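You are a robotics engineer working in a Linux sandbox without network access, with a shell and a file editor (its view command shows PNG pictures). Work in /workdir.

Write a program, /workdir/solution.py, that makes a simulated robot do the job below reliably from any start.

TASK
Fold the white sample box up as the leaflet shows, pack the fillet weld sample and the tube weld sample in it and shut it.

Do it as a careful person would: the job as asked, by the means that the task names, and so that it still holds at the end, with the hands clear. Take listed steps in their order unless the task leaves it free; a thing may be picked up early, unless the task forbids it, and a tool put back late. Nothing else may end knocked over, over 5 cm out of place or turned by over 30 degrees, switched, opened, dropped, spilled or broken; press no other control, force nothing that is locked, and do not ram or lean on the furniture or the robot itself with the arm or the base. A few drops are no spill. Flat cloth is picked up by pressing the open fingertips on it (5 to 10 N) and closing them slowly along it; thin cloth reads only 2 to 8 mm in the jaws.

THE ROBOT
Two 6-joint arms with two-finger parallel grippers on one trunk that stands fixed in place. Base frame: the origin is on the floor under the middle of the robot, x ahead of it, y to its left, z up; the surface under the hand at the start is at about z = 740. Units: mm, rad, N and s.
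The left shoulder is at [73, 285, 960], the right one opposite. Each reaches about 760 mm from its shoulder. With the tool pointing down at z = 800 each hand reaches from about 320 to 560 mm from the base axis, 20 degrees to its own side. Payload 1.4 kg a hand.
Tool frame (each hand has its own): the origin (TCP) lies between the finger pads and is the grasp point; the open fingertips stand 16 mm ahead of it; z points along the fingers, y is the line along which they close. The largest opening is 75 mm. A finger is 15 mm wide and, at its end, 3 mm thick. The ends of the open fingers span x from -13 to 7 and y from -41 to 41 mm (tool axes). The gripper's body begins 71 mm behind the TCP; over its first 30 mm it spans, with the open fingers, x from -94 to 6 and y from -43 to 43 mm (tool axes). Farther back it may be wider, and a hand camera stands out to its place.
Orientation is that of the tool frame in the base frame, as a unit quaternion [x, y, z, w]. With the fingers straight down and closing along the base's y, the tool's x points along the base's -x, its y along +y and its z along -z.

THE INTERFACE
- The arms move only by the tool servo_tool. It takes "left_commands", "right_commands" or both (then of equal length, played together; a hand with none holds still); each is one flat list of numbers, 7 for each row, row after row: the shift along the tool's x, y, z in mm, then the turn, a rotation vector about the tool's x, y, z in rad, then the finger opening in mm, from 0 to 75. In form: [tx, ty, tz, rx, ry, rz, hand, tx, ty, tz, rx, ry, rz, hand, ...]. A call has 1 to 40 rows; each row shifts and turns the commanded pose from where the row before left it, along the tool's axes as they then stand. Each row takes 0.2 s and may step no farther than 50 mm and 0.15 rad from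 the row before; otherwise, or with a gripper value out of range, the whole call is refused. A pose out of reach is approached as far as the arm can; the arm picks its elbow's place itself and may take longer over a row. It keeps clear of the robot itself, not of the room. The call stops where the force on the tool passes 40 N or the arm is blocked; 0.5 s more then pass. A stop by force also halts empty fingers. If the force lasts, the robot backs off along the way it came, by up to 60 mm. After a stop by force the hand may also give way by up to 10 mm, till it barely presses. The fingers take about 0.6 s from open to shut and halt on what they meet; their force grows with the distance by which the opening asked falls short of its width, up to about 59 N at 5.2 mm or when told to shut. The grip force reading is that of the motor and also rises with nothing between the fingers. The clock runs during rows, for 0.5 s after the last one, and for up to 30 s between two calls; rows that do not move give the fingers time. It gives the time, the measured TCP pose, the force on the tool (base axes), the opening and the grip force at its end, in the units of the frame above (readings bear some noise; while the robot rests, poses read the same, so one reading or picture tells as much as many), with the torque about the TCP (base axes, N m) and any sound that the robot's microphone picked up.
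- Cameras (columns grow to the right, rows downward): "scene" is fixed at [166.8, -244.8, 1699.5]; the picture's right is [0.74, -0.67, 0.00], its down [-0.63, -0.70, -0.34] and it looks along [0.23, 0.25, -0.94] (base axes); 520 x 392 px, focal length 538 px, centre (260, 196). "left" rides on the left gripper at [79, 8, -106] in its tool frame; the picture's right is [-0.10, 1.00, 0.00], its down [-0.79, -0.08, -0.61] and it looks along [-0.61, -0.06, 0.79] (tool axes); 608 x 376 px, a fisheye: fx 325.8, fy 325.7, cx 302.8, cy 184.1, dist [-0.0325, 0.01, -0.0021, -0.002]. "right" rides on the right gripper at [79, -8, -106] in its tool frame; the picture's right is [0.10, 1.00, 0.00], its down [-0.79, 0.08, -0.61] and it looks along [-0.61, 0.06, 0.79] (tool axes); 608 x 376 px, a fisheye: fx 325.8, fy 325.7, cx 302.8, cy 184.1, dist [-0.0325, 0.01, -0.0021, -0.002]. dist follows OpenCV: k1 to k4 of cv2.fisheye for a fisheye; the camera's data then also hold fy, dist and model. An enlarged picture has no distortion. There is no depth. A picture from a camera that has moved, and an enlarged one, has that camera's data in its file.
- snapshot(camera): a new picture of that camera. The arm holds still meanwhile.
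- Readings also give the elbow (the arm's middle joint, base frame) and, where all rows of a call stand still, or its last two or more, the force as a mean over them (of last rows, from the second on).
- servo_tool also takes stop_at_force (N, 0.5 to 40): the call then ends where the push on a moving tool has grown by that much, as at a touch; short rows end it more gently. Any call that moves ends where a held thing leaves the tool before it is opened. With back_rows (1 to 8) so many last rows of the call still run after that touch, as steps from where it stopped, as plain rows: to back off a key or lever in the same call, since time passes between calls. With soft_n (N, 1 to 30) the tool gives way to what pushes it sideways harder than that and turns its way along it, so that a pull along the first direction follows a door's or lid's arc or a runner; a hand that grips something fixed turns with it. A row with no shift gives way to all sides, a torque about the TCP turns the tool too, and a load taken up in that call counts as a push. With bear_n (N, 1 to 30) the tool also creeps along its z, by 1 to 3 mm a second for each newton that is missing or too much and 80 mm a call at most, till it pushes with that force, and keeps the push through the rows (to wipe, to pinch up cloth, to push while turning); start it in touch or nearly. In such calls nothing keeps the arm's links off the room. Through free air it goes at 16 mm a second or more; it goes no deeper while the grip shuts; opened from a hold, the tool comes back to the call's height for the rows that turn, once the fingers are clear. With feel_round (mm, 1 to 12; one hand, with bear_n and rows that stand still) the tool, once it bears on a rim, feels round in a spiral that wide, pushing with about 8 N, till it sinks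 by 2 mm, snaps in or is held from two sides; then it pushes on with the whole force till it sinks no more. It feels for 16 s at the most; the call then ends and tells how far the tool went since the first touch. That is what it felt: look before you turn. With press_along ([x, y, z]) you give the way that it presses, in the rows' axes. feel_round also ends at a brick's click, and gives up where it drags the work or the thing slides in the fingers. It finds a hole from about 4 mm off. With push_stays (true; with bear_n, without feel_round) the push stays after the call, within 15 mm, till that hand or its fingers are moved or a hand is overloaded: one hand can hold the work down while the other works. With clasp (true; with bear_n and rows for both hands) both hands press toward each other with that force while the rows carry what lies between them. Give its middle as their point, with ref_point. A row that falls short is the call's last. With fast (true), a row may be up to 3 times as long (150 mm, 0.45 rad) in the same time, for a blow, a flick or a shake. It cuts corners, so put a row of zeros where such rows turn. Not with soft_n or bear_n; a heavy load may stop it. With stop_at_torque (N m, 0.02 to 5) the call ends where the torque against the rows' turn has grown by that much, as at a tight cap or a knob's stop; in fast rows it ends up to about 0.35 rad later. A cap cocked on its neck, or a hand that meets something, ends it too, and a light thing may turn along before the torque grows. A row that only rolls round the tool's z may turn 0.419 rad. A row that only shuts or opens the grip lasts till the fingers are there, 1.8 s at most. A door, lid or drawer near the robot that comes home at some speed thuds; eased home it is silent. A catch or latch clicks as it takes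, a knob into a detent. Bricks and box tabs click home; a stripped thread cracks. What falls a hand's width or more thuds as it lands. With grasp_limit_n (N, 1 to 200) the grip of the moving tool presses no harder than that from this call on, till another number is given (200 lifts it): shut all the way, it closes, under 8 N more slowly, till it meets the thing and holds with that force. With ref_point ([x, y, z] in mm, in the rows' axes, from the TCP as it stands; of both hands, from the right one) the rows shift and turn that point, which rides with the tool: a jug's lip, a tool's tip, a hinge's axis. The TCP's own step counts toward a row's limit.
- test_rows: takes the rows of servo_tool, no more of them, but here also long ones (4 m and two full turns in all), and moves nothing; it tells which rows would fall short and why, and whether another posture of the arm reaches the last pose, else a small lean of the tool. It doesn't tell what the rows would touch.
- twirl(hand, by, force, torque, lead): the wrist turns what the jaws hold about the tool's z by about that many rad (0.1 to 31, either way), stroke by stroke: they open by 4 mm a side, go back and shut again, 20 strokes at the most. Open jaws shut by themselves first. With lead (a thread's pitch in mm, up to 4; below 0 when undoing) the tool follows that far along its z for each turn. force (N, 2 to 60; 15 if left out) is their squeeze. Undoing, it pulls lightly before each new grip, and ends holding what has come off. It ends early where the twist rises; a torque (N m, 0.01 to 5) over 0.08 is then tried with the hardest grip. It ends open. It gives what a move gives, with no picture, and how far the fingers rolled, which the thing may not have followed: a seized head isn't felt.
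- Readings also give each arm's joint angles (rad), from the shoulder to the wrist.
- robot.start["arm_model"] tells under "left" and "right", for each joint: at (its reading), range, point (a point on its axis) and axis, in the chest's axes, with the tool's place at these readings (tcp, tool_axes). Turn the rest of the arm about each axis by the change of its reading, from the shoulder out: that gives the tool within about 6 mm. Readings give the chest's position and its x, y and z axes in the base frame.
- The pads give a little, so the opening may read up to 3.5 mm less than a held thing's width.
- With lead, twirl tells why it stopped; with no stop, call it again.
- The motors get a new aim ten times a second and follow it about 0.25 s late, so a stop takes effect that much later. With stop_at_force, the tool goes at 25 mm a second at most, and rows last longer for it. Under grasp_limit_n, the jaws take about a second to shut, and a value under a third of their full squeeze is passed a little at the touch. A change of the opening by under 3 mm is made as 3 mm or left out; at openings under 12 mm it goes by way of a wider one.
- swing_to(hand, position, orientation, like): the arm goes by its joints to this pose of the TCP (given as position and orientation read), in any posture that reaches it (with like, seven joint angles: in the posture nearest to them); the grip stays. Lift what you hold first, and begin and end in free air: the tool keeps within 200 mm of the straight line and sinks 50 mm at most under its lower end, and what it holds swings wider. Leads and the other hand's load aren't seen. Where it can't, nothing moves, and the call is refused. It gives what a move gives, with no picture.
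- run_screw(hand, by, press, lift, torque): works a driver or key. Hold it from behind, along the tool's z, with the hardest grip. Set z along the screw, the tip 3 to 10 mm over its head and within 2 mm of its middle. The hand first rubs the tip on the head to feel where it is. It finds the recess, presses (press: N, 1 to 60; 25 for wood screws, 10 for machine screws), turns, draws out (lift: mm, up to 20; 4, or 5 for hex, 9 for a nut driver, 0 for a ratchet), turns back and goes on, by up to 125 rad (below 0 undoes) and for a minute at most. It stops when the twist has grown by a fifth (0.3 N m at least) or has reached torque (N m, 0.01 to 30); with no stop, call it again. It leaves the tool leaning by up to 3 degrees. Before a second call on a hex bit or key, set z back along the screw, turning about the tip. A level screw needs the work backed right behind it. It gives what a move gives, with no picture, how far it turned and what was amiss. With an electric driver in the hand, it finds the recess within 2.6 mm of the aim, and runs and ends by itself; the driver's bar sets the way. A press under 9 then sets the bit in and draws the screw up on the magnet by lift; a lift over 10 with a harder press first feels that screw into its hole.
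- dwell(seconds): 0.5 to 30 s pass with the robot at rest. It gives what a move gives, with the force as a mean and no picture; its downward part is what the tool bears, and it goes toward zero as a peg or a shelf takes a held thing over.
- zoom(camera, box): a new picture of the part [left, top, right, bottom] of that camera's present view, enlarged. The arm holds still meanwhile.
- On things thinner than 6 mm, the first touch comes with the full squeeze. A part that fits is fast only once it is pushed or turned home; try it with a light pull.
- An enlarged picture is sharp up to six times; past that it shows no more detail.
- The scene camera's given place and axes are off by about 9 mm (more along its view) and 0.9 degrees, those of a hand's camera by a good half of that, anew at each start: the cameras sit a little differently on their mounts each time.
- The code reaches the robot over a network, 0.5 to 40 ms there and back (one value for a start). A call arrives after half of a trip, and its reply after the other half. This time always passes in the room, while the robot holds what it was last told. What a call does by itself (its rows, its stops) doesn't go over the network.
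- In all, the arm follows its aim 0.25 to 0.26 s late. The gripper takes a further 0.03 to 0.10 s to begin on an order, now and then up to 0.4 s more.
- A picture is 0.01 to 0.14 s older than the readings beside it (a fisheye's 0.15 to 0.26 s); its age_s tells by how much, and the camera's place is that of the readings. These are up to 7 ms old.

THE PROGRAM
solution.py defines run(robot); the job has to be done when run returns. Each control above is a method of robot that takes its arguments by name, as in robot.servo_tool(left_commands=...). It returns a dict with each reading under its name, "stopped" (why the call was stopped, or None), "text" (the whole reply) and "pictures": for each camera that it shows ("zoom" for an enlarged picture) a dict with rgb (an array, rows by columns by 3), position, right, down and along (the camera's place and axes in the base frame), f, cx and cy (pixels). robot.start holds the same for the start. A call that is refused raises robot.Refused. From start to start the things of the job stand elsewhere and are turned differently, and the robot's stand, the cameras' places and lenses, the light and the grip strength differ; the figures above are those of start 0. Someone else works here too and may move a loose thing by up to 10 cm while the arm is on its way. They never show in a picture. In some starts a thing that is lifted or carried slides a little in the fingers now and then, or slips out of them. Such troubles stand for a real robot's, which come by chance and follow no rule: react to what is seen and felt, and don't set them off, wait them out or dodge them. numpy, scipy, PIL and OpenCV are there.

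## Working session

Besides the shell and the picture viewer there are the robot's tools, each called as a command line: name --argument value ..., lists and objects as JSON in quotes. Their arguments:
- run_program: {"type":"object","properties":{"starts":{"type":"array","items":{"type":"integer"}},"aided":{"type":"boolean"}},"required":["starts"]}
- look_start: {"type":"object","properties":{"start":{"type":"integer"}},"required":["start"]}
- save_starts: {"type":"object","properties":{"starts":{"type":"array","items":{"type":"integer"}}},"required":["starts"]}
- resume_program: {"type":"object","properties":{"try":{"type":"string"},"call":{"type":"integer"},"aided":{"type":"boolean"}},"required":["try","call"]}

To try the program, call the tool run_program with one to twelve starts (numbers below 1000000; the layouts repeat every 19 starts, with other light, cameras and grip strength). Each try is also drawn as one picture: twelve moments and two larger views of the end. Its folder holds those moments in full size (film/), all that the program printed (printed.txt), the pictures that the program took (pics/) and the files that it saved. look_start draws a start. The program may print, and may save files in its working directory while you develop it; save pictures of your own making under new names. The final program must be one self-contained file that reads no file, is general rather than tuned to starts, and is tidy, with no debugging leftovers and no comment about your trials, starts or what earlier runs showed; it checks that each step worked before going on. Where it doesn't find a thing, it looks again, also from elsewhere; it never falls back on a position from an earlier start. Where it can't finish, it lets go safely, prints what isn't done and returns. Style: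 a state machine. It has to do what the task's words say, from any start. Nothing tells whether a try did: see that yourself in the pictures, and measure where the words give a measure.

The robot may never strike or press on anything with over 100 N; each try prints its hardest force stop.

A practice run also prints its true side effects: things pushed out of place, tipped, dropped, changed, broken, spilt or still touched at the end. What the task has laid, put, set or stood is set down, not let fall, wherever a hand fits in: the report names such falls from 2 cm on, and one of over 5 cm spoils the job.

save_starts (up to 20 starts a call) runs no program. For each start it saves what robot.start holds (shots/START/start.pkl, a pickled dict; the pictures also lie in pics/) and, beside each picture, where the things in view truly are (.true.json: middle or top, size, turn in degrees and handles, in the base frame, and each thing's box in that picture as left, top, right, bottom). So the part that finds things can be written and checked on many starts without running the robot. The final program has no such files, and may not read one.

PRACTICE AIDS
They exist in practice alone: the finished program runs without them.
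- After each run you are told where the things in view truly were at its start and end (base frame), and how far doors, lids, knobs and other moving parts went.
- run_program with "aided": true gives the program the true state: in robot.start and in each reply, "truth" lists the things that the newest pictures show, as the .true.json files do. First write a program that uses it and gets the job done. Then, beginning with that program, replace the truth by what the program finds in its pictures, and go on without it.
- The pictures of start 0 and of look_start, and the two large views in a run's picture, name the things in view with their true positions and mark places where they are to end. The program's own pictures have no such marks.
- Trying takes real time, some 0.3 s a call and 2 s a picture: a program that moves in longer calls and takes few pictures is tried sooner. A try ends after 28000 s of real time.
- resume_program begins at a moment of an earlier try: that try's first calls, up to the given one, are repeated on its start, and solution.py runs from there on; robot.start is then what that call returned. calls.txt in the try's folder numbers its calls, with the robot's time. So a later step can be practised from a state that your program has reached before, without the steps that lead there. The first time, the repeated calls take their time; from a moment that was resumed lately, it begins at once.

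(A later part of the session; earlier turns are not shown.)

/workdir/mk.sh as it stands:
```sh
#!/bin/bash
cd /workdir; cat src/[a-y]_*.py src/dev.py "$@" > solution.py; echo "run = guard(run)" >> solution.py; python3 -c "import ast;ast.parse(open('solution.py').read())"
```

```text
truly, parts that move: white sample box back wall turns from 90 (shut) to 0 (open) degrees: -0 at the start, -1.4 to 90.5 on the way, 87.9 at the end; white sample box inner wall turns from 90 (shut) to 0 (open) degrees: -0 at the start, -0 to 110.2 on the way, 94.6 at the end; white sample box left side turns from 90 (shut) to 0 (open) degrees: -0 at the start, -0 to 160.4 on the way, 91.2 at the end; white sample box left back ear turns from 90 (shut) to 0 (open) degrees: 0 at the start, -73.8 to 172 on the way, 89.6 at the end; white sample box wall top turns from 90 (shut) to 0 (open) degrees: -0 at the start, -0.3 to 97.3 on the way, 84.7 at the end; white sample box front wall turns from 90 (shut) to 0 (open) degrees: -0 at the start, -0.1 to 90.5 on the way, 89.5 at the end; white sample box left front ear turns from 90 (shut) to 0 (open) degrees: -0 at the start, -75.6 to 172 on the way, 89.6 at the end; white sample box right side turns from 90 (shut) to 0 (open) degrees: -0 at the start, -0 to 159 on the way, 90.2 at the end
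The box is folded, packed and shut.

start 65: the program ran to its end; ended at 1234 s after 666 calls; force stops 0; side effects: none; picture: runs/125_start65/film.png
truly, at the start (base frame, mm): white sample box middle [446.0, 154.0, 741.0], turned -10.0 degrees; fillet weld sample middle [326.0, -121.0, 749.0], turned 7.0 degrees; white sample box inside top [446.0, 156.0, 743.0], turned -10.0 degrees; tube weld sample middle [582.0, -92.0, 751.0], turned -48.0 degrees; white sample box left front ear middle [323.0, 66.0, 741.0], turned to -0.0 degrees (shut 90.0, open 0.0); white sample box inner wall middle [415.0, -18.0, 741.0], turned to -0.0 degrees (shut 90.0, open 0.0); white sample box wall top middle [421.0, 13.0, 741.0], turned to -0.0 degrees (shut 90.0, open 0.0); white sample box left lid wing middle [390.0, 387.0, 741.0], turned to 0.0 degrees (shut 90.0, open 0.0); white sample box front wall middle [427.0, 45.0, 741.0], turned to -0.0 degrees (shut 90.0, open 0.0); large ball finial middle [446.0, 620.0, 766.0], turned -90.0 degrees; white sample box left back ear middle [360.0, 278.0, 741.0], turned to 0.0 degrees (shut 90.0, open 0.0); white sample box left side middle [341.0, 172.0, 741.0], turned to -0.0 degrees (shut 90.0, open 0.0); white sample box lid flap middle [500.0, 466.0, 741.0], turned to 0.0 degrees (shut 90.0, open 0.0); white sample box lid middle [483.0, 367.0, 741.0], turned to 0.0 degrees (shut 90.0, open 0.0); large ball finial middle [446.0, 690.0, 766.0], turned -90.0 degrees; white sample box right front ear middle [531.0, 30.0, 741.0], turned to -0.0 degrees (shut 90.0, open 0.0)
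truly, at the end (base frame, mm): white sample box wall top middle [390.0, -213.0, 800.0], turned to 84.3 degrees (shut 90.0, open 0.0); white sample box front wall middle [390.0, -216.0, 771.0], turned to 89.5 degrees (shut 90.0, open 0.0); white sample box inner wall middle [390.0, -209.0, 771.0], turned to 95.0 degrees (shut 90.0, open 0.0); white sample box lid flap middle [390.0, -204.0, 771.0], turned to 86.4 degrees (shut 90.0, open 0.0); white sample box left side middle [316.0, -132.0, 771.0], turned to 90.1 degrees (shut 90.0, open 0.0); white sample box left lid wing middle [321.0, -128.0, 775.0], turned to 90.3 degrees (shut 90.0, open 0.0); white sample box lid middle [393.0, -127.0, 798.0], turned to 93.5 degrees (shut 90.0, open 0.0); white sample box right side middle [469.0, -137.0, 771.0], turned to 89.5 degrees (shut 90.0, open 0.0); white sample box back wall middle [395.0, -52.0, 771.0], turned to 87.9 degrees (shut 90.0, open 0.0); large ball finial middle [446.0, 620.0, 766.0], turned -90.0 degrees; small ball finial middle [516.0, 620.0, 760.0], turned -90.0 degrees; large ball finial middle [446.0, 690.0, 766.0], turned -90.0 degrees
truly, parts that move: white sample box left front ear turns from 90 (shut) to 0 (open) degrees: -0 at the start, -50.5 to 172 on the way, 89.6 at the end; white sample box inner wall turns from 90 (shut) to 0 (open) degrees: -0 at the start, -0 to 113.3 on the way, 95 at the end; white sample box wall top turns from 90 (shut) to 0 (open) degrees: -0 at the start, -0.3 to 97.4 on the way, 84.3 at the end; white sample box left lid wing turns from 90 (shut) to 0 (open) degrees: 0 at the start, 0 to 172 on the way, 90.3 at the end; white sample box front wall turns from 90 (shut) to 0 (open) degrees: -0 at the start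, -0 to 90.5 on the way, 89.5 at the end; white sample box left back ear turns from 90 (shut) to 0 (open) degrees: 0 at the start, -41 to 172 on the way, 89.5 at the end; white sample box left side turns from 90 (shut) to 0 (open) degrees: -0 at the start, -0 to 152.6 on the way, 90.1 at the end; white sample box lid flap turns from 90 (shut) to 0 (open) degrees: 0 at the start, 0 to 138.8 on the way, 86.4 at the end
The box is folded, packed and shut.

start 66: the program ran to its end; ended at 1399 s after 701 calls; force stops 0; side effects: none; picture: runs/125_start66/film.png
truly, at the start (base frame, mm): white sample box middle [389.0, 110.0, 741.0], turned -13.0 degrees; fillet weld sample middle [457.0, -309.0, 749.0], turned 82.0 degrees; white sample box inside top [389.0, 112.0, 743.0], turned -13.0 degrees; tube weld sample middle [314.0, -231.0, 751.0], turned -67.0 degrees; white sample box left side middle [286.0, 135.0, 741.0], turned to -0.0 degrees (shut 90.0, open 0.0); white sample box left front ear middle [261.0, 30.0, 741.0], turned to -0.0 degrees (shut 90.0, open 0.0); white sample box front wall middle [363.0, 2.0, 741.0], turned to -0.0 degrees (shut 90.0, open 0.0); white sample box wall top middle [356.0, -29.0, 741.0], turned to -0.0 degrees (shut 90.0, open 0.0); white sample box inner wall middle [348.0, -60.0, 741.0], turned to -0.0 degrees (shut 90.0, open 0.0); white sample box left back ear middle [311.0, 239.0, 741.0], turned to 0.0 degrees (shut 90.0, open 0.0); white sample box back wall middle [414.0, 218.0, 741.0], turned to -0.0 degrees (shut 90.0, open 0.0); white sample box right side middle [492.0, 86.0, 741.0], turned to -0.0 degrees (shut 90.0, open 0.0); white sample box right front ear middle [467.0, -19.0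, 741.0], turned to -0.0 degrees (shut 90.0, open 0.0); white sample box right back ear middle [516.0, 190.0, 741.0], turned to 0.0 degrees (shut 90.0, open 0.0); white sample box lid middle [439.0, 321.0, 741.0], turned to 0.0 degrees (shut 90.0, open 0.0); white sample box left lid wing middle [348.0, 346.0, 741.0], turned to 0.0 degrees (shut 90.0, open 0.0)
truly, at the end (base frame, mm): white sample box wall top middle [438.0, -230.0, 800.0], turned to 83.5 degrees (shut 90.0, open 0.0); white sample box front wall middle [438.0, -233.0, 771.0], turned to 89.6 degrees (shut 90.0, open 0.0); white sample box inner wall middle [438.0, -226.0, 772.0], turned to 95.7 degrees (shut 90.0, open 0.0); white sample box lid flap middle [437.0, -222.0, 774.0], turned to 87.2 degrees (shut 90.0, open 0.0); white sample box left lid wing middle [358.0, -155.0, 776.0], turned to 89.5 degrees (shut 90.0, open 0.0); white sample box left side middle [355.0, -159.0, 771.0], turned to 91.3 degrees (shut 90.0, open 0.0); white sample box lid middle [430.0, -145.0, 799.0], turned to 92.6 degrees (shut 90.0, open 0.0); white sample box left back ear middle [377.0, -78.0, 770.0], turned to 89.7 degrees (shut 90.0, open 0.0); white sample box right lid wing middle [502.0, -141.0, 776.0], turned to 90.4 degrees (shut 90.0, open 0.0); white sample box right side middle [506.0, -145.0, 771.0], turned to 91.3 degrees (shut 90.0, open 0.0); white sample box back wall middle [423.0, -70.0, 771.0], turned to 87.8 degrees (shut 90.0, open 0.0); small ball finial middle [466.0, 570.0, 760.0], turned -90.0 degrees; small ball finial middle [466.0, 640.0, 760.0], turned -90.0 degrees; small ball finial middle [531.0, 605.0, 760.0], turned -90.0 degrees
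truly, parts that move: white sample box left side turns from 90 (shut) to 0 (open) degrees: -0 at the start, -0 to 150.1 on the way, 91.3 at the end; white sample box left front ear turns from 90 (shut) to 0 (open) degrees: -0 at the start, -41.2 to 172 on the way, 90 at the end; white sample box front wall turns from 90 (shut) to 0 (open) degrees: -0 at the start, -0.8 to 90.6 on the way, 89.6 at the end; white sample box wall top turns from 90 (shut) to 0 (open) degrees: -0 at the start, -0.3 to 97.9 on the way, 83.5 at the end; white sample box inner wall turns from 90 (shut) to 0 (open) degrees: -0 at the start, -0 to 109.1 on the way, 95.7 at the end; white sample box left back ear turns from 90 (shut) to 0 (open) degrees: 0 at the start, -32.4 to 172 on the way, 89.7 at the end; white sample box back wall turns from 90 (shut) to 0 (open) degrees: -0 at the start, -0.8 to 90.5 on the way, 87.8 at the end; white sample box right side turns from 90 (shut) to 0 (open) degrees: -0 at the start, -0 to 160.5 on the way, 91.3 at the end
The box is folded, packed and shut.

start 67: the program ran to its end; ended at 1257 s after 688 calls; force stops 0; side effects: none; picture: runs/125_start67/film.png
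truly, at the start (base frame, mm): white sample box middle [456.0, 177.0, 741.0], turned 26.0 degrees; fillet weld sample middle [399.0, -90.0, 749.0], turned 151.0 degrees; white sample box inside top [455.0, 178.0, 743.0], turned 26.0 degrees; tube weld sample middle [439.0, -203.0, 751.0], turned -163.0 degrees; white sample box lid flap middle [316.0, 461.0, 741.0], turned to 0.0 degrees (shut 90.0, open 0.0); large ball finial middle [396.0, 670.0, 766.0], turned -90.0 degrees; white sample box lid middle [360.0, 371.0, 741.0], turned to 0.0 degrees (shut 90.0, open 0.0); small ball finial middle [466.0, 670.0, 760.0], turned -90.0 degrees; white sample box right lid wing middle [444.0, 415.0, 741.0], turned to 0.0 degrees (shut 90.0, open 0.0); large ball finial middle [396.0, 740.0, 766.0], turned -90.0 degrees; white sample box left front ear middle [408.0, 34.0, 741.0], turned to -0.0 degrees (shut 90.0, open 0.0); white sample box left lid wing middle [274.0, 332.0, 741.0], turned to 0.0 degrees (shut 90.0, open 0.0); small ball finial middle [466.0, 740.0, 760.0], turned -90.0 degrees; small ball finial middle [531.0, 705.0, 760.0], turned -90.0 degrees; white sample box left side middle [361.0, 130.0, 741.0], turned to -0.0 degrees (shut 90.0, open 0.0); white sample box inner wall middle [533.0, 19.0, 741.0], turned to -0.0 degrees (shut 90.0, open 0.0)
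truly, at the end (base frame, mm): white sample box middle [423.0, -100.0, 741.0], turned 10.0 degrees; white sample box wall top middle [436.0, -177.0, 800.0], turned to 82.4 degrees (shut 90.0, open 0.0); white sample box front wall middle [437.0, -181.0, 771.0], turned to 89.6 degrees (shut 90.0, open 0.0); white sample box inner wall middle [435.0, -174.0, 772.0], turned to 96.8 degrees (shut 90.0, open 0.0); white sample box lid flap middle [435.0, -169.0, 774.0], turned to 87.4 degrees (shut 90.0, open 0.0); white sample box left side middle [348.0, -113.0, 771.0], turned to 90.0 degrees (shut 90.0, open 0.0); white sample box left lid wing middle [352.0, -108.0, 777.0], turned to 91.0 degrees (shut 90.0, open 0.0); white sample box lid middle [422.0, -93.0, 799.0], turned to 92.5 degrees (shut 90.0, open 0.0); white sample box left back ear middle [364.0, -30.0, 770.0], turned to 89.5 degrees (shut 90.0, open 0.0); white sample box right side middle [499.0, -87.0, 771.0], turned to 89.4 degrees (shut 90.0, open 0.0); white sample box back wall middle [409.0, -18.0, 771.0], turned to 87.9 degrees (shut 90.0, open 0.0); large ball finial middle [396.0, 670.0, 766.0], turned -90.0 degrees; small ball finial middle [466.0, 670.0, 760.0], turned -90.0 degrees
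truly, parts that move: white sample box lid flap turns from 90 (shut) to 0 (open) degrees: 0 at the start, 0 to 142.3 on the way, 87.4 at the end; white sample box lid turns from 90 (shut) to 0 (open) degrees: 0 at the start, -0.6 to 92.5 on the way, 92.5 at the end; white sample box right lid wing turns from 90 (shut) to 0 (open) degrees: 0 at the start, 0 to 172 on the way, 90.5 at the end; white sample box left front ear turns from 90 (shut) to 0 (open) degrees: -0 at the start, -77.3 to 172 on the way, 89.6 at the end; white sample box left lid wing turns from 90 (shut) to 0 (open) degrees: 0 at the start, 0 to 172 on the way, 91 at the end; white sample box left side turns from 90 (shut) to 0 (open) degrees: -0 at the start, -0 to 160.9 on the way, 90 at the end; white sample box inner wall turns from 90 (shut) to 0 (open) degrees: -0 at the start, -0 to 113.6 on the way, 96.8 at the end; white sample box left back ear turns from 90 (shut) to 0 (open) degrees: 0 at the start, -77.2 to 172 on the way, 89.5 at the end
The box is folded, packed and shut.

start 68: the program ran to its end; ended at 1254 s after 661 calls; force stops 0; side effects: none; picture: runs/125_start68/film.png
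truly, at the start (base frame, mm): white sample box middle [522.0, 235.0, 741.0], turned 25.0 degrees; fillet weld sample middle [391.0, -262.0, 749.0], turned -161.0 degrees; white sample box inside top [521.0, 237.0, 743.0], turned 25.0 degrees; tube weld sample middle [490.0, -171.0, 751.0], turned -103.0 degrees; white sample box lid flap middle [387.0, 522.0, 741.0], turned to 0.0 degrees (shut 90.0, open 0.0); large ball finial middle [446.0, 620.0, 766.0], turned -90.0 degrees; white sample box left lid wing middle [343.0, 394.0, 741.0], turned to 0.0 degrees (shut 90.0, open 0.0); white sample box lid middle [430.0, 431.0, 741.0], turned to 0.0 degrees (shut 90.0, open 0.0); large ball finial middle [446.0, 690.0, 766.0], turned -90.0 degrees; small ball finial middle [516.0, 620.0, 760.0], turned -90.0 degrees; white sample box right lid wing middle [514.0, 474.0, 741.0], turned to 0.0 degrees (shut 90.0, open 0.0); small ball finial middle [516.0, 690.0, 760.0], turned -90.0 degrees; white sample box back wall middle [475.0, 336.0, 741.0], turned to -0.0 degrees (shut 90.0, open 0.0); white sample box left back ear middle [381.0, 288.0, 741.0], turned to 0.0 degrees (shut 90.0, open 0.0); small ball finial middle [581.0, 655.0, 760.0], turned -90.0 degrees; white sample box right back ear middle [572.0, 378.0, 741.0], turned to 0.0 degrees (shut 90.0, open 0.0)
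truly, at the end (base frame, mm): white sample box wall top middle [375.0, -193.0, 800.0], turned to 84.7 degrees (shut 90.0, open 0.0); white sample box front wall middle [375.0, -196.0, 771.0], turned to 89.5 degrees (shut 90.0, open 0.0); white sample box inner wall middle [375.0, -189.0, 771.0], turned to 94.6 degrees (shut 90.0, open 0.0); white sample box left side middle [298.0, -115.0, 771.0], turned to 89.6 degrees (shut 90.0, open 0.0); white sample box left lid wing middle [303.0, -110.0, 774.0], turned to 89.9 degrees (shut 90.0, open 0.0); white sample box lid middle [375.0, -108.0, 797.0], turned to 94.3 degrees (shut 90.0, open 0.0); white sample box right side middle [451.0, -115.0, 771.0], turned to 91.0 degrees (shut 90.0, open 0.0); white sample box back wall middle [375.0, -32.0, 771.0], turned to 88.0 degrees (shut 90.0, open 0.0); large ball finial middle [446.0, 620.0, 766.0], turned -90.0 degrees; small ball finial middle [516.0, 620.0, 760.0], turned -90.0 degrees; large ball finial middle [446.0, 690.0, 766.0], turned -90.0 degrees
truly, parts that move: white sample box lid flap turns from 90 (shut) to 0 (open) degrees: 0 at the start, 0 to 136.5 on the way, 85.6 at the end; white sample box left lid wing turns from 90 (shut) to 0 (open) degrees: 0 at the start, 0 to 172 on the way, 89.9 at the end; white sample box lid turns from 90 (shut) to 0 (open) degrees: 0 at the start, -0.3 to 94.3 on the way, 94.3 at the end; white sample box right lid wing turns from 90 (shut) to 0 (open) degrees: 0 at the start, 0 to 172 on the way, 89.8 at the end; white sample box back wall turns from 90 (shut) to 0 (open) degrees: -0 at the start, -0.9 to 90.5 on the way, 88 at the end; white sample box left back ear turns from 90 (shut) to 0 (open) degrees: 0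 at the start, -35.2 to 172 on the way, 89.7 at the end; white sample box right back ear turns from 90 (shut) to 0 (open) degrees: 0 at the start, -76.7 to 172 on the way, 89.8 at the end; white sample box left side turns from 90 (shut) to 0 (open) degrees: -0 at the start, -0 to 150.8 on the way, 89.6 at the end
The box is folded, packed and shut.

start 69: the program ran to its end; ended at 1123 s after 622 calls; force stops 0; side effects: none; picture: runs/125_start69/film.png
truly, at the start (base frame, mm): white sample box middle [295.0, 54.0, 741.0], turned 19.0 degrees; fillet weld sample middle [500.0, -217.0, 749.0], turned 67.0 degrees; white sample box inside top [294.0, 56.0, 743.0], turned 19.0 degrees; tube weld sample middle [545.0, -108.0, 751.0], turned -10.0 degrees; white sample box inner wall middle [353.0, -111.0, 741.0], turned to -0.0 degrees (shut 90.0, open 0.0); white sample box wall top middle [342.0, -81.0, 741.0], turned to -0.0 degrees (shut 90.0, open 0.0); white sample box left front ear middle [231.0, -82.0, 741.0], turned to -0.0 degrees (shut 90.0, open 0.0); white sample box front wall middle [331.0, -50.0, 741.0], turned to -0.0 degrees (shut 90.0, open 0.0); white sample box back wall middle [259.0, 159.0, 741.0], turned to -0.0 degrees (shut 90.0, open 0.0); white sample box left side middle [195.0, 20.0, 741.0], turned to -0.0 degrees (shut 90.0, open 0.0); white sample box left back ear middle [160.0, 121.0, 741.0], turned to 0.0 degrees (shut 90.0, open 0.0); white sample box right side middle [395.0, 89.0, 741.0], turned to -0.0 degrees (shut 90.0, open 0.0); white sample box right front ear middle [430.0, -12.0, 741.0], turned to -0.0 degrees (shut 90.0, open 0.0); white sample box right back ear middle [359.0, 191.0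, 741.0], turned to 0.0 degrees (shut 90.0, open 0.0); white sample box lid middle [224.0, 259.0, 741.0], turned to -0.0 degrees (shut 90.0, open 0.0); white sample box left lid wing middle [134.0, 231.0, 741.0], turned to 0.0 degrees (shut 90.0, open 0.0)
truly, at the end (base frame, mm): white sample box middle [404.0, -166.0, 741.0], turned 1.0 degrees; white sample box wall top middle [405.0, -244.0, 800.0], turned to 81.3 degrees (shut 90.0, open 0.0); white sample box front wall middle [405.0, -247.0, 771.0], turned to 89.6 degrees (shut 90.0, open 0.0); white sample box inner wall middle [405.0, -240.0, 772.0], turned to 97.9 degrees (shut 90.0, open 0.0); white sample box lid flap middle [405.0, -236.0, 773.0], turned to 86.9 degrees (shut 90.0, open 0.0); white sample box left lid wing middle [332.0, -162.0, 776.0], turned to 89.7 degrees (shut 90.0, open 0.0); white sample box left side middle [328.0, -166.0, 771.0], turned to 90.3 degrees (shut 90.0, open 0.0); white sample box lid middle [404.0, -158.0, 798.0], turned to 93.0 degrees (shut 90.0, open 0.0); white sample box right side middle [480.0, -165.0, 771.0], turned to 91.3 degrees (shut 90.0, open 0.0); large ball finial middle [396.0, 570.0, 766.0], turned -90.0 degrees; white sample box back wall middle [403.0, -83.0, 771.0], turned to 87.9 degrees (shut 90.0, open 0.0); small ball finial middle [466.0, 570.0, 760.0], turned -90.0 degrees; small ball finial middle [466.0, 640.0, 760.0], turned -90.0 degrees; small ball finial middle [531.0, 605.0, 760.0], turned -90.0 degrees
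truly, parts that move: white sample box inner wall turns from 90 (shut) to 0 (open) degrees: -0 at the start, -0 to 114.4 on the way, 97.9 at the end; white sample box wall top turns from 90 (shut) to 0 (open) degrees: -0 at the start, -0.2 to 97.8 on the way, 81.3 at the end; white sample box left front ear turns from 90 (shut) to 0 (open) degrees: -0 at the start, -42.2 to 172 on the way, 89.6 at the end; white sample box front wall turns from 90 (shut) to 0 (open) degrees: -0 at the start, -0.8 to 90.5 on the way, 89.6 at the end; white sample box back wall turns from 90 (shut) to 0 (open) degrees: -0 at the start, -1.5 to 90.5 on the way, 87.9 at the end; white sample box left side turns from 90 (shut) to 0 (open) degrees: -0 at the start, -0 to 150.3 on the way, 90.3 at the end; white sample box left back ear turns from 90 (shut) to 0 (open) degrees: 0 at the start, -33.5 to 172 on the way, 89.5 at the end; white sample box right side turns from 90 (shut) to 0 (open) degrees: -0 at the start, -0 to 160.8 on the way, 91.3 at the end
The box is folded, packed and shut.

start 70: the program ran to its end; ended at 1233 s after 684 calls; force stops 0; side effects: none; picture: runs/125_start70/film.png
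truly, at the start (base frame, mm): white sample box middle [450.0, 164.0, 741.0], turned -28.0 degrees; fillet weld sample middle [539.0, -214.0, 749.0], turned 129.0 degrees; white sample box inside top [451.0, 166.0, 743.0], turned -28.0 degrees; tube weld sample middle [302.0, -114.0, 751.0], turned 162.0 degrees; white sample box left side middle [357.0, 215.0, 741.0], turned to -0.0 degrees (shut 90.0, open 0.0); white sample box left front ear middle [306.0, 120.0, 741.0], turned to -0.0 degrees (shut 90.0, open 0.0); white sample box inner wall middle [367.0, 10.0, 741.0], turned to -0.0 degrees (shut 90.0, open 0.0); white sample box front wall middle [397.0, 67.0, 741.0], turned to -0.0 degrees (shut 90.0, open 0.0); white sample box wall top middle [382.0, 38.0, 741.0], turned to -0.0 degrees (shut 90.0, open 0.0); white sample box left back ear middle [409.0, 309.0, 741.0], turned to 0.0 degrees (shut 90.0, open 0.0); white sample box back wall middle [503.0, 262.0, 741.0], turned to -0.0 degrees (shut 90.0, open 0.0); white sample box right front ear middle [492.0, 19.0, 741.0], turned to -0.0 degrees (shut 90.0, open 0.0); white sample box right side middle [543.0, 114.0, 741.0], turned to -0.0 degrees (shut 90.0, open 0.0); white sample box right back ear middle [594.0, 209.0, 741.0], turned to 0.0 degrees (shut 90.0, open 0.0); white sample box left lid wing middle [472.0, 402.0, 741.0], turned to 0.0 degrees (shut 90.0, open 0.0); white sample box lid middle [553.0, 354.0, 741.0], turned to 0.0 degrees (shut 90.0, open 0.0)
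truly, at the end (base frame, mm): white sample box wall top middle [429.0, -150.0, 800.0], turned to 84.4 degrees (shut 90.0, open 0.0); white sample box front wall middle [428.0, -153.0, 771.0], turned to 89.5 degrees (shut 90.0, open 0.0); white sample box inner wall middle [429.0, -146.0, 771.0], turned to 94.9 degrees (shut 90.0, open 0.0); white sample box lid flap middle [429.0, -141.0, 775.0], turned to 87.7 degrees (shut 90.0, open 0.0); white sample box left side middle [353.0, -70.0, 771.0], turned to 89.3 degrees (shut 90.0, open 0.0); white sample box left lid wing middle [358.0, -66.0, 777.0], turned to 89.1 degrees (shut 90.0, open 0.0); white sample box lid middle [430.0, -64.0, 800.0], turned to 92.1 degrees (shut 90.0, open 0.0); white sample box right side middle [507.0, -73.0, 771.0], turned to 89.5 degrees (shut 90.0, open 0.0); white sample box left back ear middle [384.0, 8.0, 771.0], turned to 89.5 degrees (shut 90.0, open 0.0); white sample box back wall middle [431.0, 11.0, 771.0], turned to 87.8 degrees (shut 90.0, open 0.0); large ball finial middle [446.0, 670.0, 766.0], turned -90.0 degrees; small ball finial middle [516.0, 670.0, 760.0], turned -90.0 degrees
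truly, parts that move: white sample box left side turns from 90 (shut) to 0 (open) degrees: -0 at the start, -0 to 159.9 on the way, 89.3 at the end; white sample box left front ear turns from 90 (shut) to 0 (open) degrees: -0 at the start, -73.3 to 172 on the way, 89.6 at the end; white sample box inner wall turns from 90 (shut) to 0 (open) degrees: -0 at the start, -0 to 115.2 on the way, 94.9 at the end; white sample box front wall turns from 90 (shut) to 0 (open) degrees: -0 at the start, -0 to 90.5 on the way, 89.5 at the end; white sample box wall top turns from 90 (shut) to 0 (open) degrees: -0 at the start, -0.1 to 98.4 on the way, 84.4 at the end; white sample box left back ear turns from 90 (shut) to 0 (open) degrees: 0 at the start, -73.3 to 172 on the way, 89.5 at the end; white sample box back wall turns from 90 (shut) to 0 (open) degrees: -0 at the start, -0.9 to 90.4 on the way, 87.8 at the end; white sample box right front ear turns from 90 (shut) to 0 (open) degrees: -0 at the start, -74 to 172 on the way, 90 at the end
The box is folded, packed and shut.

start 71: the program ran to its end; ended at 2107 s after 1108 calls; force stops 0; side effects: none; picture: runs/125_start71/film.png
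truly, at the start (base frame, mm): white sample box middle [320.0, 123.0, 741.0], turned 47.0 degrees; fillet weld sample middle [470.0, -144.0, 749.0], turned 115.0 degrees; white sample box inside top [319.0, 124.0, 743.0], turned 47.0 degrees; tube weld sample middle [522.0, -62.0, 751.0], turned 93.0 degrees; white sample box back wall middle [239.0, 198.0, 741.0], turned to -0.0 degrees (shut 90.0, open 0.0); white sample box left side middle [249.0, 45.0, 741.0], turned to -0.0 degrees (shut 90.0, open 0.0); white sample box right side middle [392.0, 200.0, 741.0], turned to -0.0 degrees (shut 90.0, open 0.0); white sample box front wall middle [402.0, 48.0, 741.0], turned to -0.0 degrees (shut 90.0, open 0.0); white sample box left back ear middle [170.0, 119.0, 741.0], turned to 0.0 degrees (shut 90.0, open 0.0); white sample box right back ear middle [313.0, 273.0, 741.0], turned to 0.0 degrees (shut 90.0, open 0.0); white sample box wall top middle [425.0, 26.0, 741.0], turned to -0.0 degrees (shut 90.0, open 0.0); white sample box left front ear middle [328.0, -28.0, 741.0], turned to -0.0 degrees (shut 90.0, open 0.0); white sample box right front ear middle [471.0, 127.0, 741.0], turned to -0.0 degrees (shut 90.0, open 0.0); white sample box inner wall middle [449.0, 4.0, 741.0], turned to -0.0 degrees (shut 90.0, open 0.0); white sample box lid middle [162.0, 270.0, 741.0], turned to 0.0 degrees (shut 90.0, open 0.0); white sample box left lid wing middle [95.0, 203.0, 741.0], turned to 0.0 degrees (shut 90.0, open 0.0)
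truly, at the end (base frame, mm): white sample box middle [474.0, -209.0, 741.0], turned 6.0 degrees; fillet weld sample middle [428.0, -177.0, 752.0], turned 95.0 degrees; white sample box inside top [473.0, -207.0, 743.0], turned 6.0 degrees; tube weld sample middle [509.0, -202.0, 754.0], turned 97.0 degrees; white sample box left lid wing middle [370.0, -127.0, 863.0], turned to 16.1 degrees (shut 90.0, open 0.0); leaflet middle [454.0, 464.0, 873.0], turned -56.0 degrees; white sample box left side middle [397.0, -218.0, 771.0], turned to 89.0 degrees (shut 90.0, open 0.0); white sample box wall top middle [482.0, -287.0, 800.0], turned to 84.4 degrees (shut 90.0, open 0.0); white sample box lid flap middle [467.0, -150.0, 931.0], turned to 89.6 degrees (shut 90.0, open 0.0); white sample box front wall middle [483.0, -290.0, 771.0], turned to 89.5 degrees (shut 90.0, open 0.0); white sample box inner wall middle [482.0, -283.0, 771.0], turned to 94.9 degrees (shut 90.0, open 0.0); white sample box lid middle [462.0, -109.0, 862.0], turned to 51.6 degrees (shut 90.0, open 0.0); white sample box left back ear middle [417.0, -136.0, 771.0], turned to 87.7 degrees (shut 90.0, open 0.0); white sample box right lid wing middle [538.0, -123.0, 860.0], turned to 84.5 degrees (shut 90.0, open 0.0); white sample box back wall middle [462.0, -110.0, 764.0], turned to 51.4 degrees (shut 90.0, open 0.0); white sample box right side middle [550.0, -200.0, 771.0], turned to 88.9 degrees (shut 90.0, open 0.0)
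truly, parts that move: white sample box back wall turns from 90 (shut) to 0 (open) degrees: -0 at the start, -0.6 to 90.7 on the way, 51.4 at the end; white sample box left side turns from 90 (shut) to 0 (open) degrees: -0 at the start, -0 to 151 on the way, 89 at the end; white sample box right side turns from 90 (shut) to 0 (open) degrees: -0 at the start, -0 to 160.4 on the way, 88.9 at the end; white sample box front wall turns from 90 (shut) to 0 (open) degrees: -0 at the start, -0 to 90.5 on the way, 89.5 at the end; white sample box left back ear turns from 90 (shut) to 0 (open) degrees: 0 at the start, -44.6 to 172 on the way, 87.7 at the end; white sample box right back ear turns from 90 (shut) to 0 (open) degrees: 0 at the start, -75.1 to 172 on the way, 93.2 at the end; white sample box wall top turns from 90 (shut) to 0 (open) degrees: -0 at the start, -0 to 97.4 on the way, 84.4 at the end; white sample box left front ear turns from 90 (shut) to 0 (open) degrees: -0 at the start, -36.4 to 172 on the way, 89.6 at the end
Not done: shutting the lid; shut lid failed.
```

View /workdir/runs/125_start71/film.png

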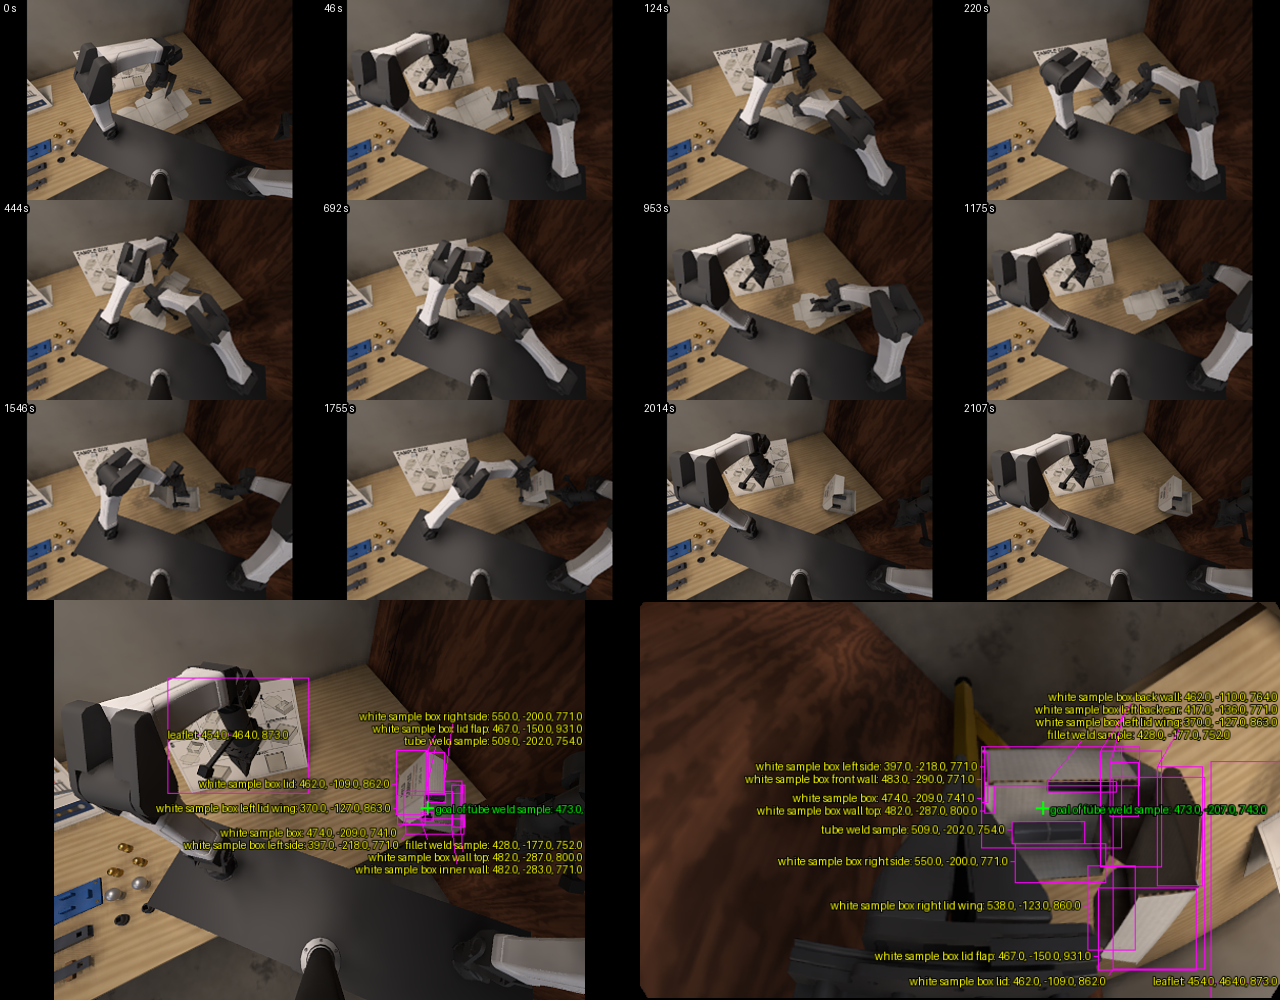

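```bash
cd /workdir; cat runs/125_start71/printed.txt; head -5 runs/125_start71/calls.txt | cut -c1-250; ls runs/125_start71/pics | wc -l; cat src/dev.py
```

```text
Not done: shutting the lid; shut lid failed.
1 0.1 s test_rows
2 2.4 s servo_tool
3 2.4 s test_rows
4 4.1 s servo_tool
5 4.1 s snapshot
316


import pickle, time as _time
_f = open('log.txt', 'w')
np.set_printoptions(precision=1, suppress=True, linewidth=200)
X, Y = np.eye(3)[:2]
EARS = BACK_EARS + FRONT_EARS
def log(*a):
    print(*a, file=_f, flush=True)
def truth(reply):
    return {t['name'].replace('white sample box ', ''): t for t in reply.get('truth', [])}
TN={'side+':'right side','side-':'left side','back ear+':'right back ear','back ear-':'left back ear','front ear+':'right front ear','front ear-':'left front ear','front':'front wall','top':'wall top','inner':'inner wall','back':'back wall','lid':'lid','wing+':'right lid wing','wing-':'left lid wing','flap':'lid flap'}
SHORT={'side+':'S+','side-':'S-','back ear+':'be+','back ear-':'be-','front ear+':'fe+','front ear-':'fe-','front':'F','top':'T','inner':'I','back':'B','lid':'L','wing+':'w+','wing-':'w-','flap':'fl'}
def true_angles(reply):
    th = truth(reply)
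    return {k: th[v]['now'] for k, v in TN.items() if v in th}
_last = {}
def angles(reply, full=False):
    b = truth(reply).get('white sample box', {}); A = true_angles(reply)
    if b: A['box'] = (*b['centre'], b['yaw'], b['tilt'])
    out = ' '.join('%s=%s' % (SHORT.get(k, k), '%.0f' % v if k != 'box' else ','.join('%d' % u for u in v)) for k, v in A.items()
                   if (v != _last.get(k) if k == 'box' else abs(v - (0 if full else _last.get(k, 0))) > 0.9))
    for k, v in A.items():
        if k == 'box' or abs(v - _last.get(k, 0)) > 0.9: _last[k] = v
    return out
def state_of(w):
    d = {k: v for k, v in w.__dict__.items() if k not in ('rig', 'views', 'belief', 'table', 'loose', 'packed')}
    d.update(belief=dict(w.belief.__dict__), table=dict(w.table.__dict__), loose=[(KINDS.index(s.kind), s.T, s.score) for s in w.loose], packed=[(KINDS.index(s.kind), s.T) for s in w.packed])
    return copy.deepcopy(d)
def set_state(w, d):
    d = copy.deepcopy(d); w.belief.__dict__.update(d.pop('belief')); w.table.__dict__.update(d.pop('table', {}))
    for k in ('loose', 'packed'): d[k] = [Sample(KINDS[i], *T) for i, *T in d[k]]
    d.pop('fixed', 0); w.__dict__.update(d)
def errors(w, reply):
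    b = truth(reply).get('white sample box')
    e = {k: w.angles[k] - v for k, v in true_angles(reply).items()}
    return ('err %s' % (w.belief.x[:3] * [1, 1, 57.3] - [*b['centre'][:2], b['yaw']]).round().astype(int) if b else 'box %s' % (w.belief.x[:3] * [1, 1, 57.3]).round()) + ''.join(
        ' %s%+.0f' % (SHORT[k], v) for k, v in e.items() if abs(v) > 2.5 and w.doubt(k) < 2.5) + ''.join(' %s?' % SHORT[k] for k in w.unclear)
_look = World.look
def _l(w, name):
    rig = w.rig; before = state_of(w); before.pop('table'); snap = rig.snap; got = []
    rig.snap = lambda n: got.append(snap(n)) or got[0]
    t = _time.process_time()
    try: ok = _look(w, name)
    finally: del rig.snap
    pickle.dump(dict(cam=name, pic=got[0], at=dict(rig.at), width=dict(rig.width), truth=truth(rig.reply), state=before), open('d%03d_%s.pkl' % (rig.robot.n, name), 'wb'))
    log('  look', rig.robot.n, name[0], ('%.2f/%d' % (w.belief.share, w.belief.seen.sum()) if ok else 'FAIL'), errors(w, rig.reply), '%.0fs' % (_time.process_time() - t) * (_time.process_time() - t > 3))
    return ok
World.look = _l
_spot = World.spot
def _sp(w, name, survey=False):
    found = _spot(w, name, survey); th = {n: t for n, t in truth(w.rig.reply).items() if 'weld sample' in n}; out = ''
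    for s in found:
        n = min(th, key=lambda n: np.linalg.norm(th[n]['centre'][:2] - s.T[:2, 3]), default=None)
        out += ' %s/%s %s %.0f' % (s.kind.name[:3], n[:3], (s.T[:2, 3] - th[n]['centre'][:2]).round().astype(int), (math.degrees(math.atan2(s.T[1, 0], s.T[0, 0])) - th[n]['yaw'] + 90) % 180 - 90) if n else ' %s %s' % (s.kind.name[:3], s.T[:2, 3].round())
    if found: log('  look   spot', out, '| loose', len(w.loose))
    return found
World.spot = _sp
def felt(self, hand):
    """The force that the fingertips put on the world, from how far the joints are held off their command."""
    q = joints_for(hand, self.at[hand])[0]
    off = wrap(joints_for(hand, self.cmd[hand])[0] - q) - self.lead[hand]
    doubt = (LAG_HIGH - LAG_LOW) / 2
    return np.linalg.lstsq(tip_jacobian(hand, q) / (STIFFNESS * doubt)[:, None], off / doubt, rcond=None)[0]


def zoom(self, camera, box):
    self.reply = self.robot.zoom(camera=camera, box=[int(v) for v in box])
    return self.reply['pictures']['zoom']
Rig.felt, Rig.zoom = felt, zoom
def zoom_at(w, P, half=45):
    c = w.rig.scene_data
    d = np.asarray(P) - c['position']; u = c['cx'] + c['f'] * (d @ c['right']) / (d @ c['along']); v = c['cy'] + c['f'] * (d @ c['down']) / (d @ c['along'])
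    half = half * c['f'] / np.linalg.norm(d)
    u = np.clip(u, half, 520 - half); v = np.clip(v, half * .75, 392 - half * .75)
    return w.rig.zoom('scene', [u - half, v - half * .75, u + half, v + half * .75])
def shot(w, P=(0, 0, 30), half=170):
    zoom_at(w, apply(w.box, P), half)
def sync(w):
    for k, v in true_angles(w.rig.reply).items(): w.expect(k, v, 1.0)
class Rec:
    def __init__(self, robot, n=0):
        self.r, self.n, self.start, self.Refused, self.t = robot, n, robot.start, robot.Refused, 0
    def __getattr__(self, name):
        f = getattr(self.r, name)
        def call(**k):
            out = f(**k); self.n += 1; self.t = out.get('time_s', self.t)
            odd = [l for l in out['text'].split('\n') if not l.startswith(('time_s', 'left_', 'right_', 'chest', 'left joints allow', 'right joints allow', 'truth', 'picture', 'stops so far', 'head pan')) and l.strip()]
            if name not in ('snapshot', 'zoom', 'test_rows') and (out.get('stopped') or odd): log('   !! call', self.n, name, out.get('stopped'), '::', ' | '.join(odd)[:300])
            if name == 'test_rows' and 'would fall short' in out['text']: log('   ?? call', self.n, ' | '.join(l for l in out['text'].split('\n') if 'short' in l)[:260])
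            return out
        return call
def key_of(state):
    return (state[0].__name__,) + tuple(getattr(t, 'name', None) or t.crease for t in state[1:])
def ckpt(task, name=None):
    c, w, rig = task.crew, task.world, task.rig
    d = dict(n=rig.robot.n, rig={k: v for k, v in rig.__dict__.items() if k not in ('robot', 'reply')}, hold=c.hold and vars(c.hold), crew=(c.worker, c.worked), made=c.made, w=state_of(w),
             views={n: (dict(vars(v.cam)), v.read) for n, v in w.views.items()}, task={k: v for k, v in vars(task).items() if k not in ('crew', 'world', 'rig', 'tries', 'put_off')}, tries={key_of(k): v for k, v in task.tries.items()})
    pickle.dump(d, open('ck_%s.pkl' % (name or rig.robot.n), 'wb'))
def restore(robot, path):
    """path: 'run_start/call', e.g. '070_start3/120'"""
    import glob
    run, name = path.split('/')
    d = pickle.load(open(glob.glob('/workdir/runs/%s*/ck_%s.pkl' % (run, name))[0], 'rb'))
    rig = Rig.__new__(Rig); rig.__dict__.update(d['rig']); rig.robot = Rec(robot, d['n']); rig.reply = robot.start
    w = World(rig); set_state(w, d['w']); c = Crew(w); c.worker, c.worked = d['crew']; c.made.update({k: v for k, v in d.get('made', {}).items() if isinstance(k, str)}); task = Task(c); vars(task).update(d['task'])
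    for n, (cam, read) in d['views'].items():
        k = Camera.__new__(Camera); vars(k).update(cam); w.views[n] = View(n, k, read)
    things = {getattr(t, 'name', None) or t.crease: t for t in EARS + SIDES + WINGS + [FRONT, TUCK]}
    for k, v in d['tries'].items():
        if hasattr(task, k[0]): task.tries[(getattr(task, k[0]),) + tuple(things[n] for n in k[1:])] = v
    if d['hold']: c.hold = Hold(None, None, -23.0 * UP, 0.0); c.hold.__dict__.update(d['hold'])
    return task, c, w, rig
def begin(robot):
    rig = Rig(Rec(robot)); rig.scene_data = {k: v for k, v in robot.start['pictures']['scene'].items() if k != 'rgb'}; w = World(rig); c = Crew(w)
    return Task(c), c, w, rig
def tip(w, h, tag='', finger=0):
    rig = w.rig; R = w.box[:3, :3]
    log(tag, h[0], 'tip', apply(inv(w.box) @ w.tool(h), TIP + [0, finger * rig.width[h] / 2, -.5]), 'w %.0f' % rig.width[h], 'miss', (rig.miss(h) @ R).round().astype(int), 'felt', (rig.felt(h) @ R).round().astype(int), '|', angles(rig.reply))
def tell(c, s):
    T = s.ways[2].T; h = c.hold
    return '%s z%s x%s ' % (s.hand[0], (T[:3, 2] * 10).round().astype(int), (T[:3, 0] * 10).round().astype(int)) + ('hold %s z%s' % (apply(h.T, TIP)[:2].round().astype(int), (h.T[:3, 2] * 10).round().astype(int)) if h else '')
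def guard(f):
    def run(robot):
        try: f(robot)
        except Exception:
            import traceback; log(traceback.format_exc()[-700:])
    return run
def wrap_method(cls, name, before=None, after=None):
    f = getattr(cls, name)
    def g(self, *a, **k):
        if before: before(self, *a)
        r = f(self, *a, **k)
        if after: after(self, r, *a)
        return r
    setattr(cls, name, g)
VERBOSE, LOUD = [False], set()
wrap_method(Crew, 'drag', lambda c, p: log(' DRAG', p * [1, 1, 57.3]), lambda c, r, p: log('  ->', angles(c.rig.reply)))
wrap_method(Crew, 'shunt', lambda c, p: log(' SHUNT', p * [1, 1, 57.3]), lambda c, r, p: log('  ->', angles(c.rig.reply)))
wrap_method(Crew, 'perform', None, lambda c, r, h, ways: VERBOSE[0] and tip(c.world, h, '   .'))
wrap_method(Crew, 'together', None, lambda c, r, ways: VERBOSE[0] and [tip(c.world, h, '   &') for h in ways])
_prepare = Crew.prepare
def _pr(self, job):
    v, VERBOSE[0] = VERBOSE[0], False
    s = _prepare(self, job); log(' job', self.rig.robot.n, tell(self, s), 'margin %d' % job.margin * (job.margin > 0)); VERBOSE[0] = v
    return s
Crew.prepare = _pr
def _step(self, action, *things):
    name = action.__name__
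    if name != 'inspect':
        ckpt(self); log('STATE', self.rig.robot.n, 't%d cpu%d' % (self.rig.robot.t, _time.process_time()), *key_of((action, *things)))
    VERBOSE[0] = name in LOUD or 'all' in LOUD
    try: action(*things)
    except Trouble as t:
        log(' TROUBLE', self.rig.robot.n, t); raise
    finally: VERBOSE[0] = False
    if name == 'inspect':
        w = self.world
        log('  =', angles(self.rig.reply) if 'truth' in self.rig.reply else '', '| est', ' '.join('%s=%.0f' % (SHORT[k], v) for k, v in w.angles.items() if abs(v - _est.get(k, 0)) > 2)); _est.update(w.angles)
_est = {}
import functools
_depth = [0]
def _logged(f):
    @functools.wraps(f)
    def g(self, *things):
        if _depth[0]: return f(self, *things)
        _depth[0] += 1
        try: _step(self, functools.wraps(f)(lambda *t: f(self, *t)), *things)
        finally: _depth[0] -= 1
    return g
for _n in 'survey inspect fold fold_side nudge turn_ear squash_ear roll_front pack raise_lid shut_lid check_lid'.split(): setattr(Task, _n, _logged(getattr(Task, _n)))
Task.step = lambda self, action, *things: action(*things)

def pad(c, h, way):
    return '%s' % (-c.lack(h, way)).round().astype(int)
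wrap_method(Crew, 'creep', lambda c, h, way: log('   touch %.1f' % (apply(way.T, TIP)[2] - c.lack(h, way)[2]), 'off', pad(c, h, way)), lambda c, r, h, way: log('   crept', pad(c, h, way)))
_climb = Crew.climb
def _cl(crew, hand, ways):
    a = pad(crew, hand, ways[0]), angles(crew.rig.reply); n = crew.rig.robot.n; ok = _climb(crew, hand, ways)
    log('   under:', *a, '| rise', crew.rig.robot.n - n, pad(crew, hand, ways[-1]), angles(crew.rig.reply), 'SLIP' * (not ok)); return ok
Crew.climb = _cl
def take_round(crew, hand, rise, up, press, back):
    if not crew.climb(hand, rise): return give_up(crew, hand, rise[-1])
    crew.perform(hand, up); n = crew.rig.robot.n
    if press: crew.press(hand, press, heading(*up[-2:]))
    log('   top', pad(crew, hand, up[-1]) if up else '', 'presses %d' % (crew.rig.robot.n - n) * bool(press), angles(crew.rig.reply)); crew.perform(hand, back)
    return True

def stepwise(c, cam='scene'):
    """play every stop on its own and log it"""
    perform = Crew.perform
    def one(self, h, ways, **k):
        if not VERBOSE[0]: return perform(self, h, ways, **k)
        for way in ways:
            VERBOSE[0] = False; perform(self, h, [way], **k); VERBOSE[0] = True
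            log('   .', h[0], apply(inv(self.world.box) @ self.world.tool(h), TIP).round().astype(int), 'off', pad(self, h, way), 'push', way.push.round(), angles(self.rig.reply))
    Crew.perform = one
    prepare = Crew.prepare
    def pr(self, job):
        s = prepare(self, job); self.rig.snap(cam); log('   sees', angles(self.rig.reply, True)); return s
    Crew.prepare = pr
```

```bash
cd /workdir && cat mont.py; ls runs/125_start71/pics | grep png | tail -75 | tr '\n' ' '; grep -n snapshot runs/125_start71/calls.txt | tail -75 | awk '{printf "%s(%d) ", $1, $2}' | sed 's/[0-9]*://g'; cat exp19.py; ./mk.sh exp19.py
```

```text
import sys
from PIL import Image, ImageDraw
def mont(out,files,cols=3,scale=1.0):
    ims=[Image.open(f).convert('RGB') for f in files]
    if scale!=1: ims=[i.resize((int(i.width*scale),int(i.height*scale)),Image.LANCZOS) for i in ims]
    w=max(i.width for i in ims);h=max(i.height for i in ims)
    cols=min(cols,len(ims))
    W=Image.new('RGB',(w*cols,h*((len(ims)+cols-1)//cols)))
    d=ImageDraw.Draw(W)
    for j,i in enumerate(ims):
        W.paste(i,(w*(j%cols),h*(j//cols))); d.text((w*(j%cols)+3,h*(j//cols)+3),files[j].split('/')[-1],fill=(255,255,0))
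    W.save(out)
if __name__=='__main__':
    mont(sys.argv[1],sys.argv[4:],int(sys.argv[2]),float(sys.argv[3]))
407_left.png 416_left.png 421_left.png 424_left.png 430_right.png 433_right.png 439_left.png 444_left.png 448_left.png 453_right.png 485_right.png 499_right.png 502_right.png 505_right.png 508_right.png 511_right.png 514_right.png 517_right.png 520_right.png 531_right.png 534_right.png 537_right.png 542_right.png 546_right.png 551_left.png 571_left.png 578_right.png 583_right.png 588_left.png 593_right.png 615_right.png 618_left.png 623_right.png 645_right.png 650_right.png 655_right.png 661_left.png 666_right.png 688_right.png 691_right.png 701_right.png 710_right.png 715_left.png 737_left.png 743_right.png 749_right.png 752_right.png 757_left.png 771_left.png 777_right.png 783_right.png 786_right.png 791_left.png 835_scene.png 836_left.png 839_left.png 844_right.png 849_right.png 852_right.png 857_left.png 861_left.png 886_scene.png 887_left.png 890_right.png 895_left.png 936_scene.png 937_left.png 940_left.png 943_left.png 948_right.png 953_left.png 989_scene.png 990_left.png 993_left.png 998_right.png 471(900) 481(914) 484(921) 487(931) 492(945) 495(953) 500(962) 520(987) 526(1018) 531(1028) 536(1038) 541(1047) 562(1073) 565(1097) 570(1106) 591(1132) 596(1160) 601(1171) 606(1181) 611(1189) 633(1216) 636(1220) 646(1235) 654(1251) 659(1259) 681(1284) 687(1298) 692(1310) 695(1315) 700(1324) 714(1346) 720(1364) 725(1375) 728(1380) 733(1388) 776(1467) 777(1469) 780(1476) 785(1490) 790(1503) 793(1507) 798(1515) 802(1525) 826(1573) 827(1575) 830(1581) 835(1590) 875(1666) 876(1668) 879(1673) 882(1677) 887(1688) 892(1696) 927(1768) 928(1769) 931(1775) 936(1789) 941(1801) 944(1808) 949(1815) 952(1820) 989(1892) 990(1895) 993(1900) 998(1911) 1003(1918) 1025(1959) 1028(1964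) 1033(1973) 1057(2014) 1058(2016) 1061(2020) 1066(2029) 1071(2037) 1108(2107) 

def run(robot):
    LOUD.add('shut_lid')
    task, c, w, rig = begin(robot)
    why = task.run()
    ckpt(task, 'end')
    c.retire()
    log('END t%d cpu%d' % (rig.robot.t, _time.process_time()), why, angles(rig.reply, True))
```

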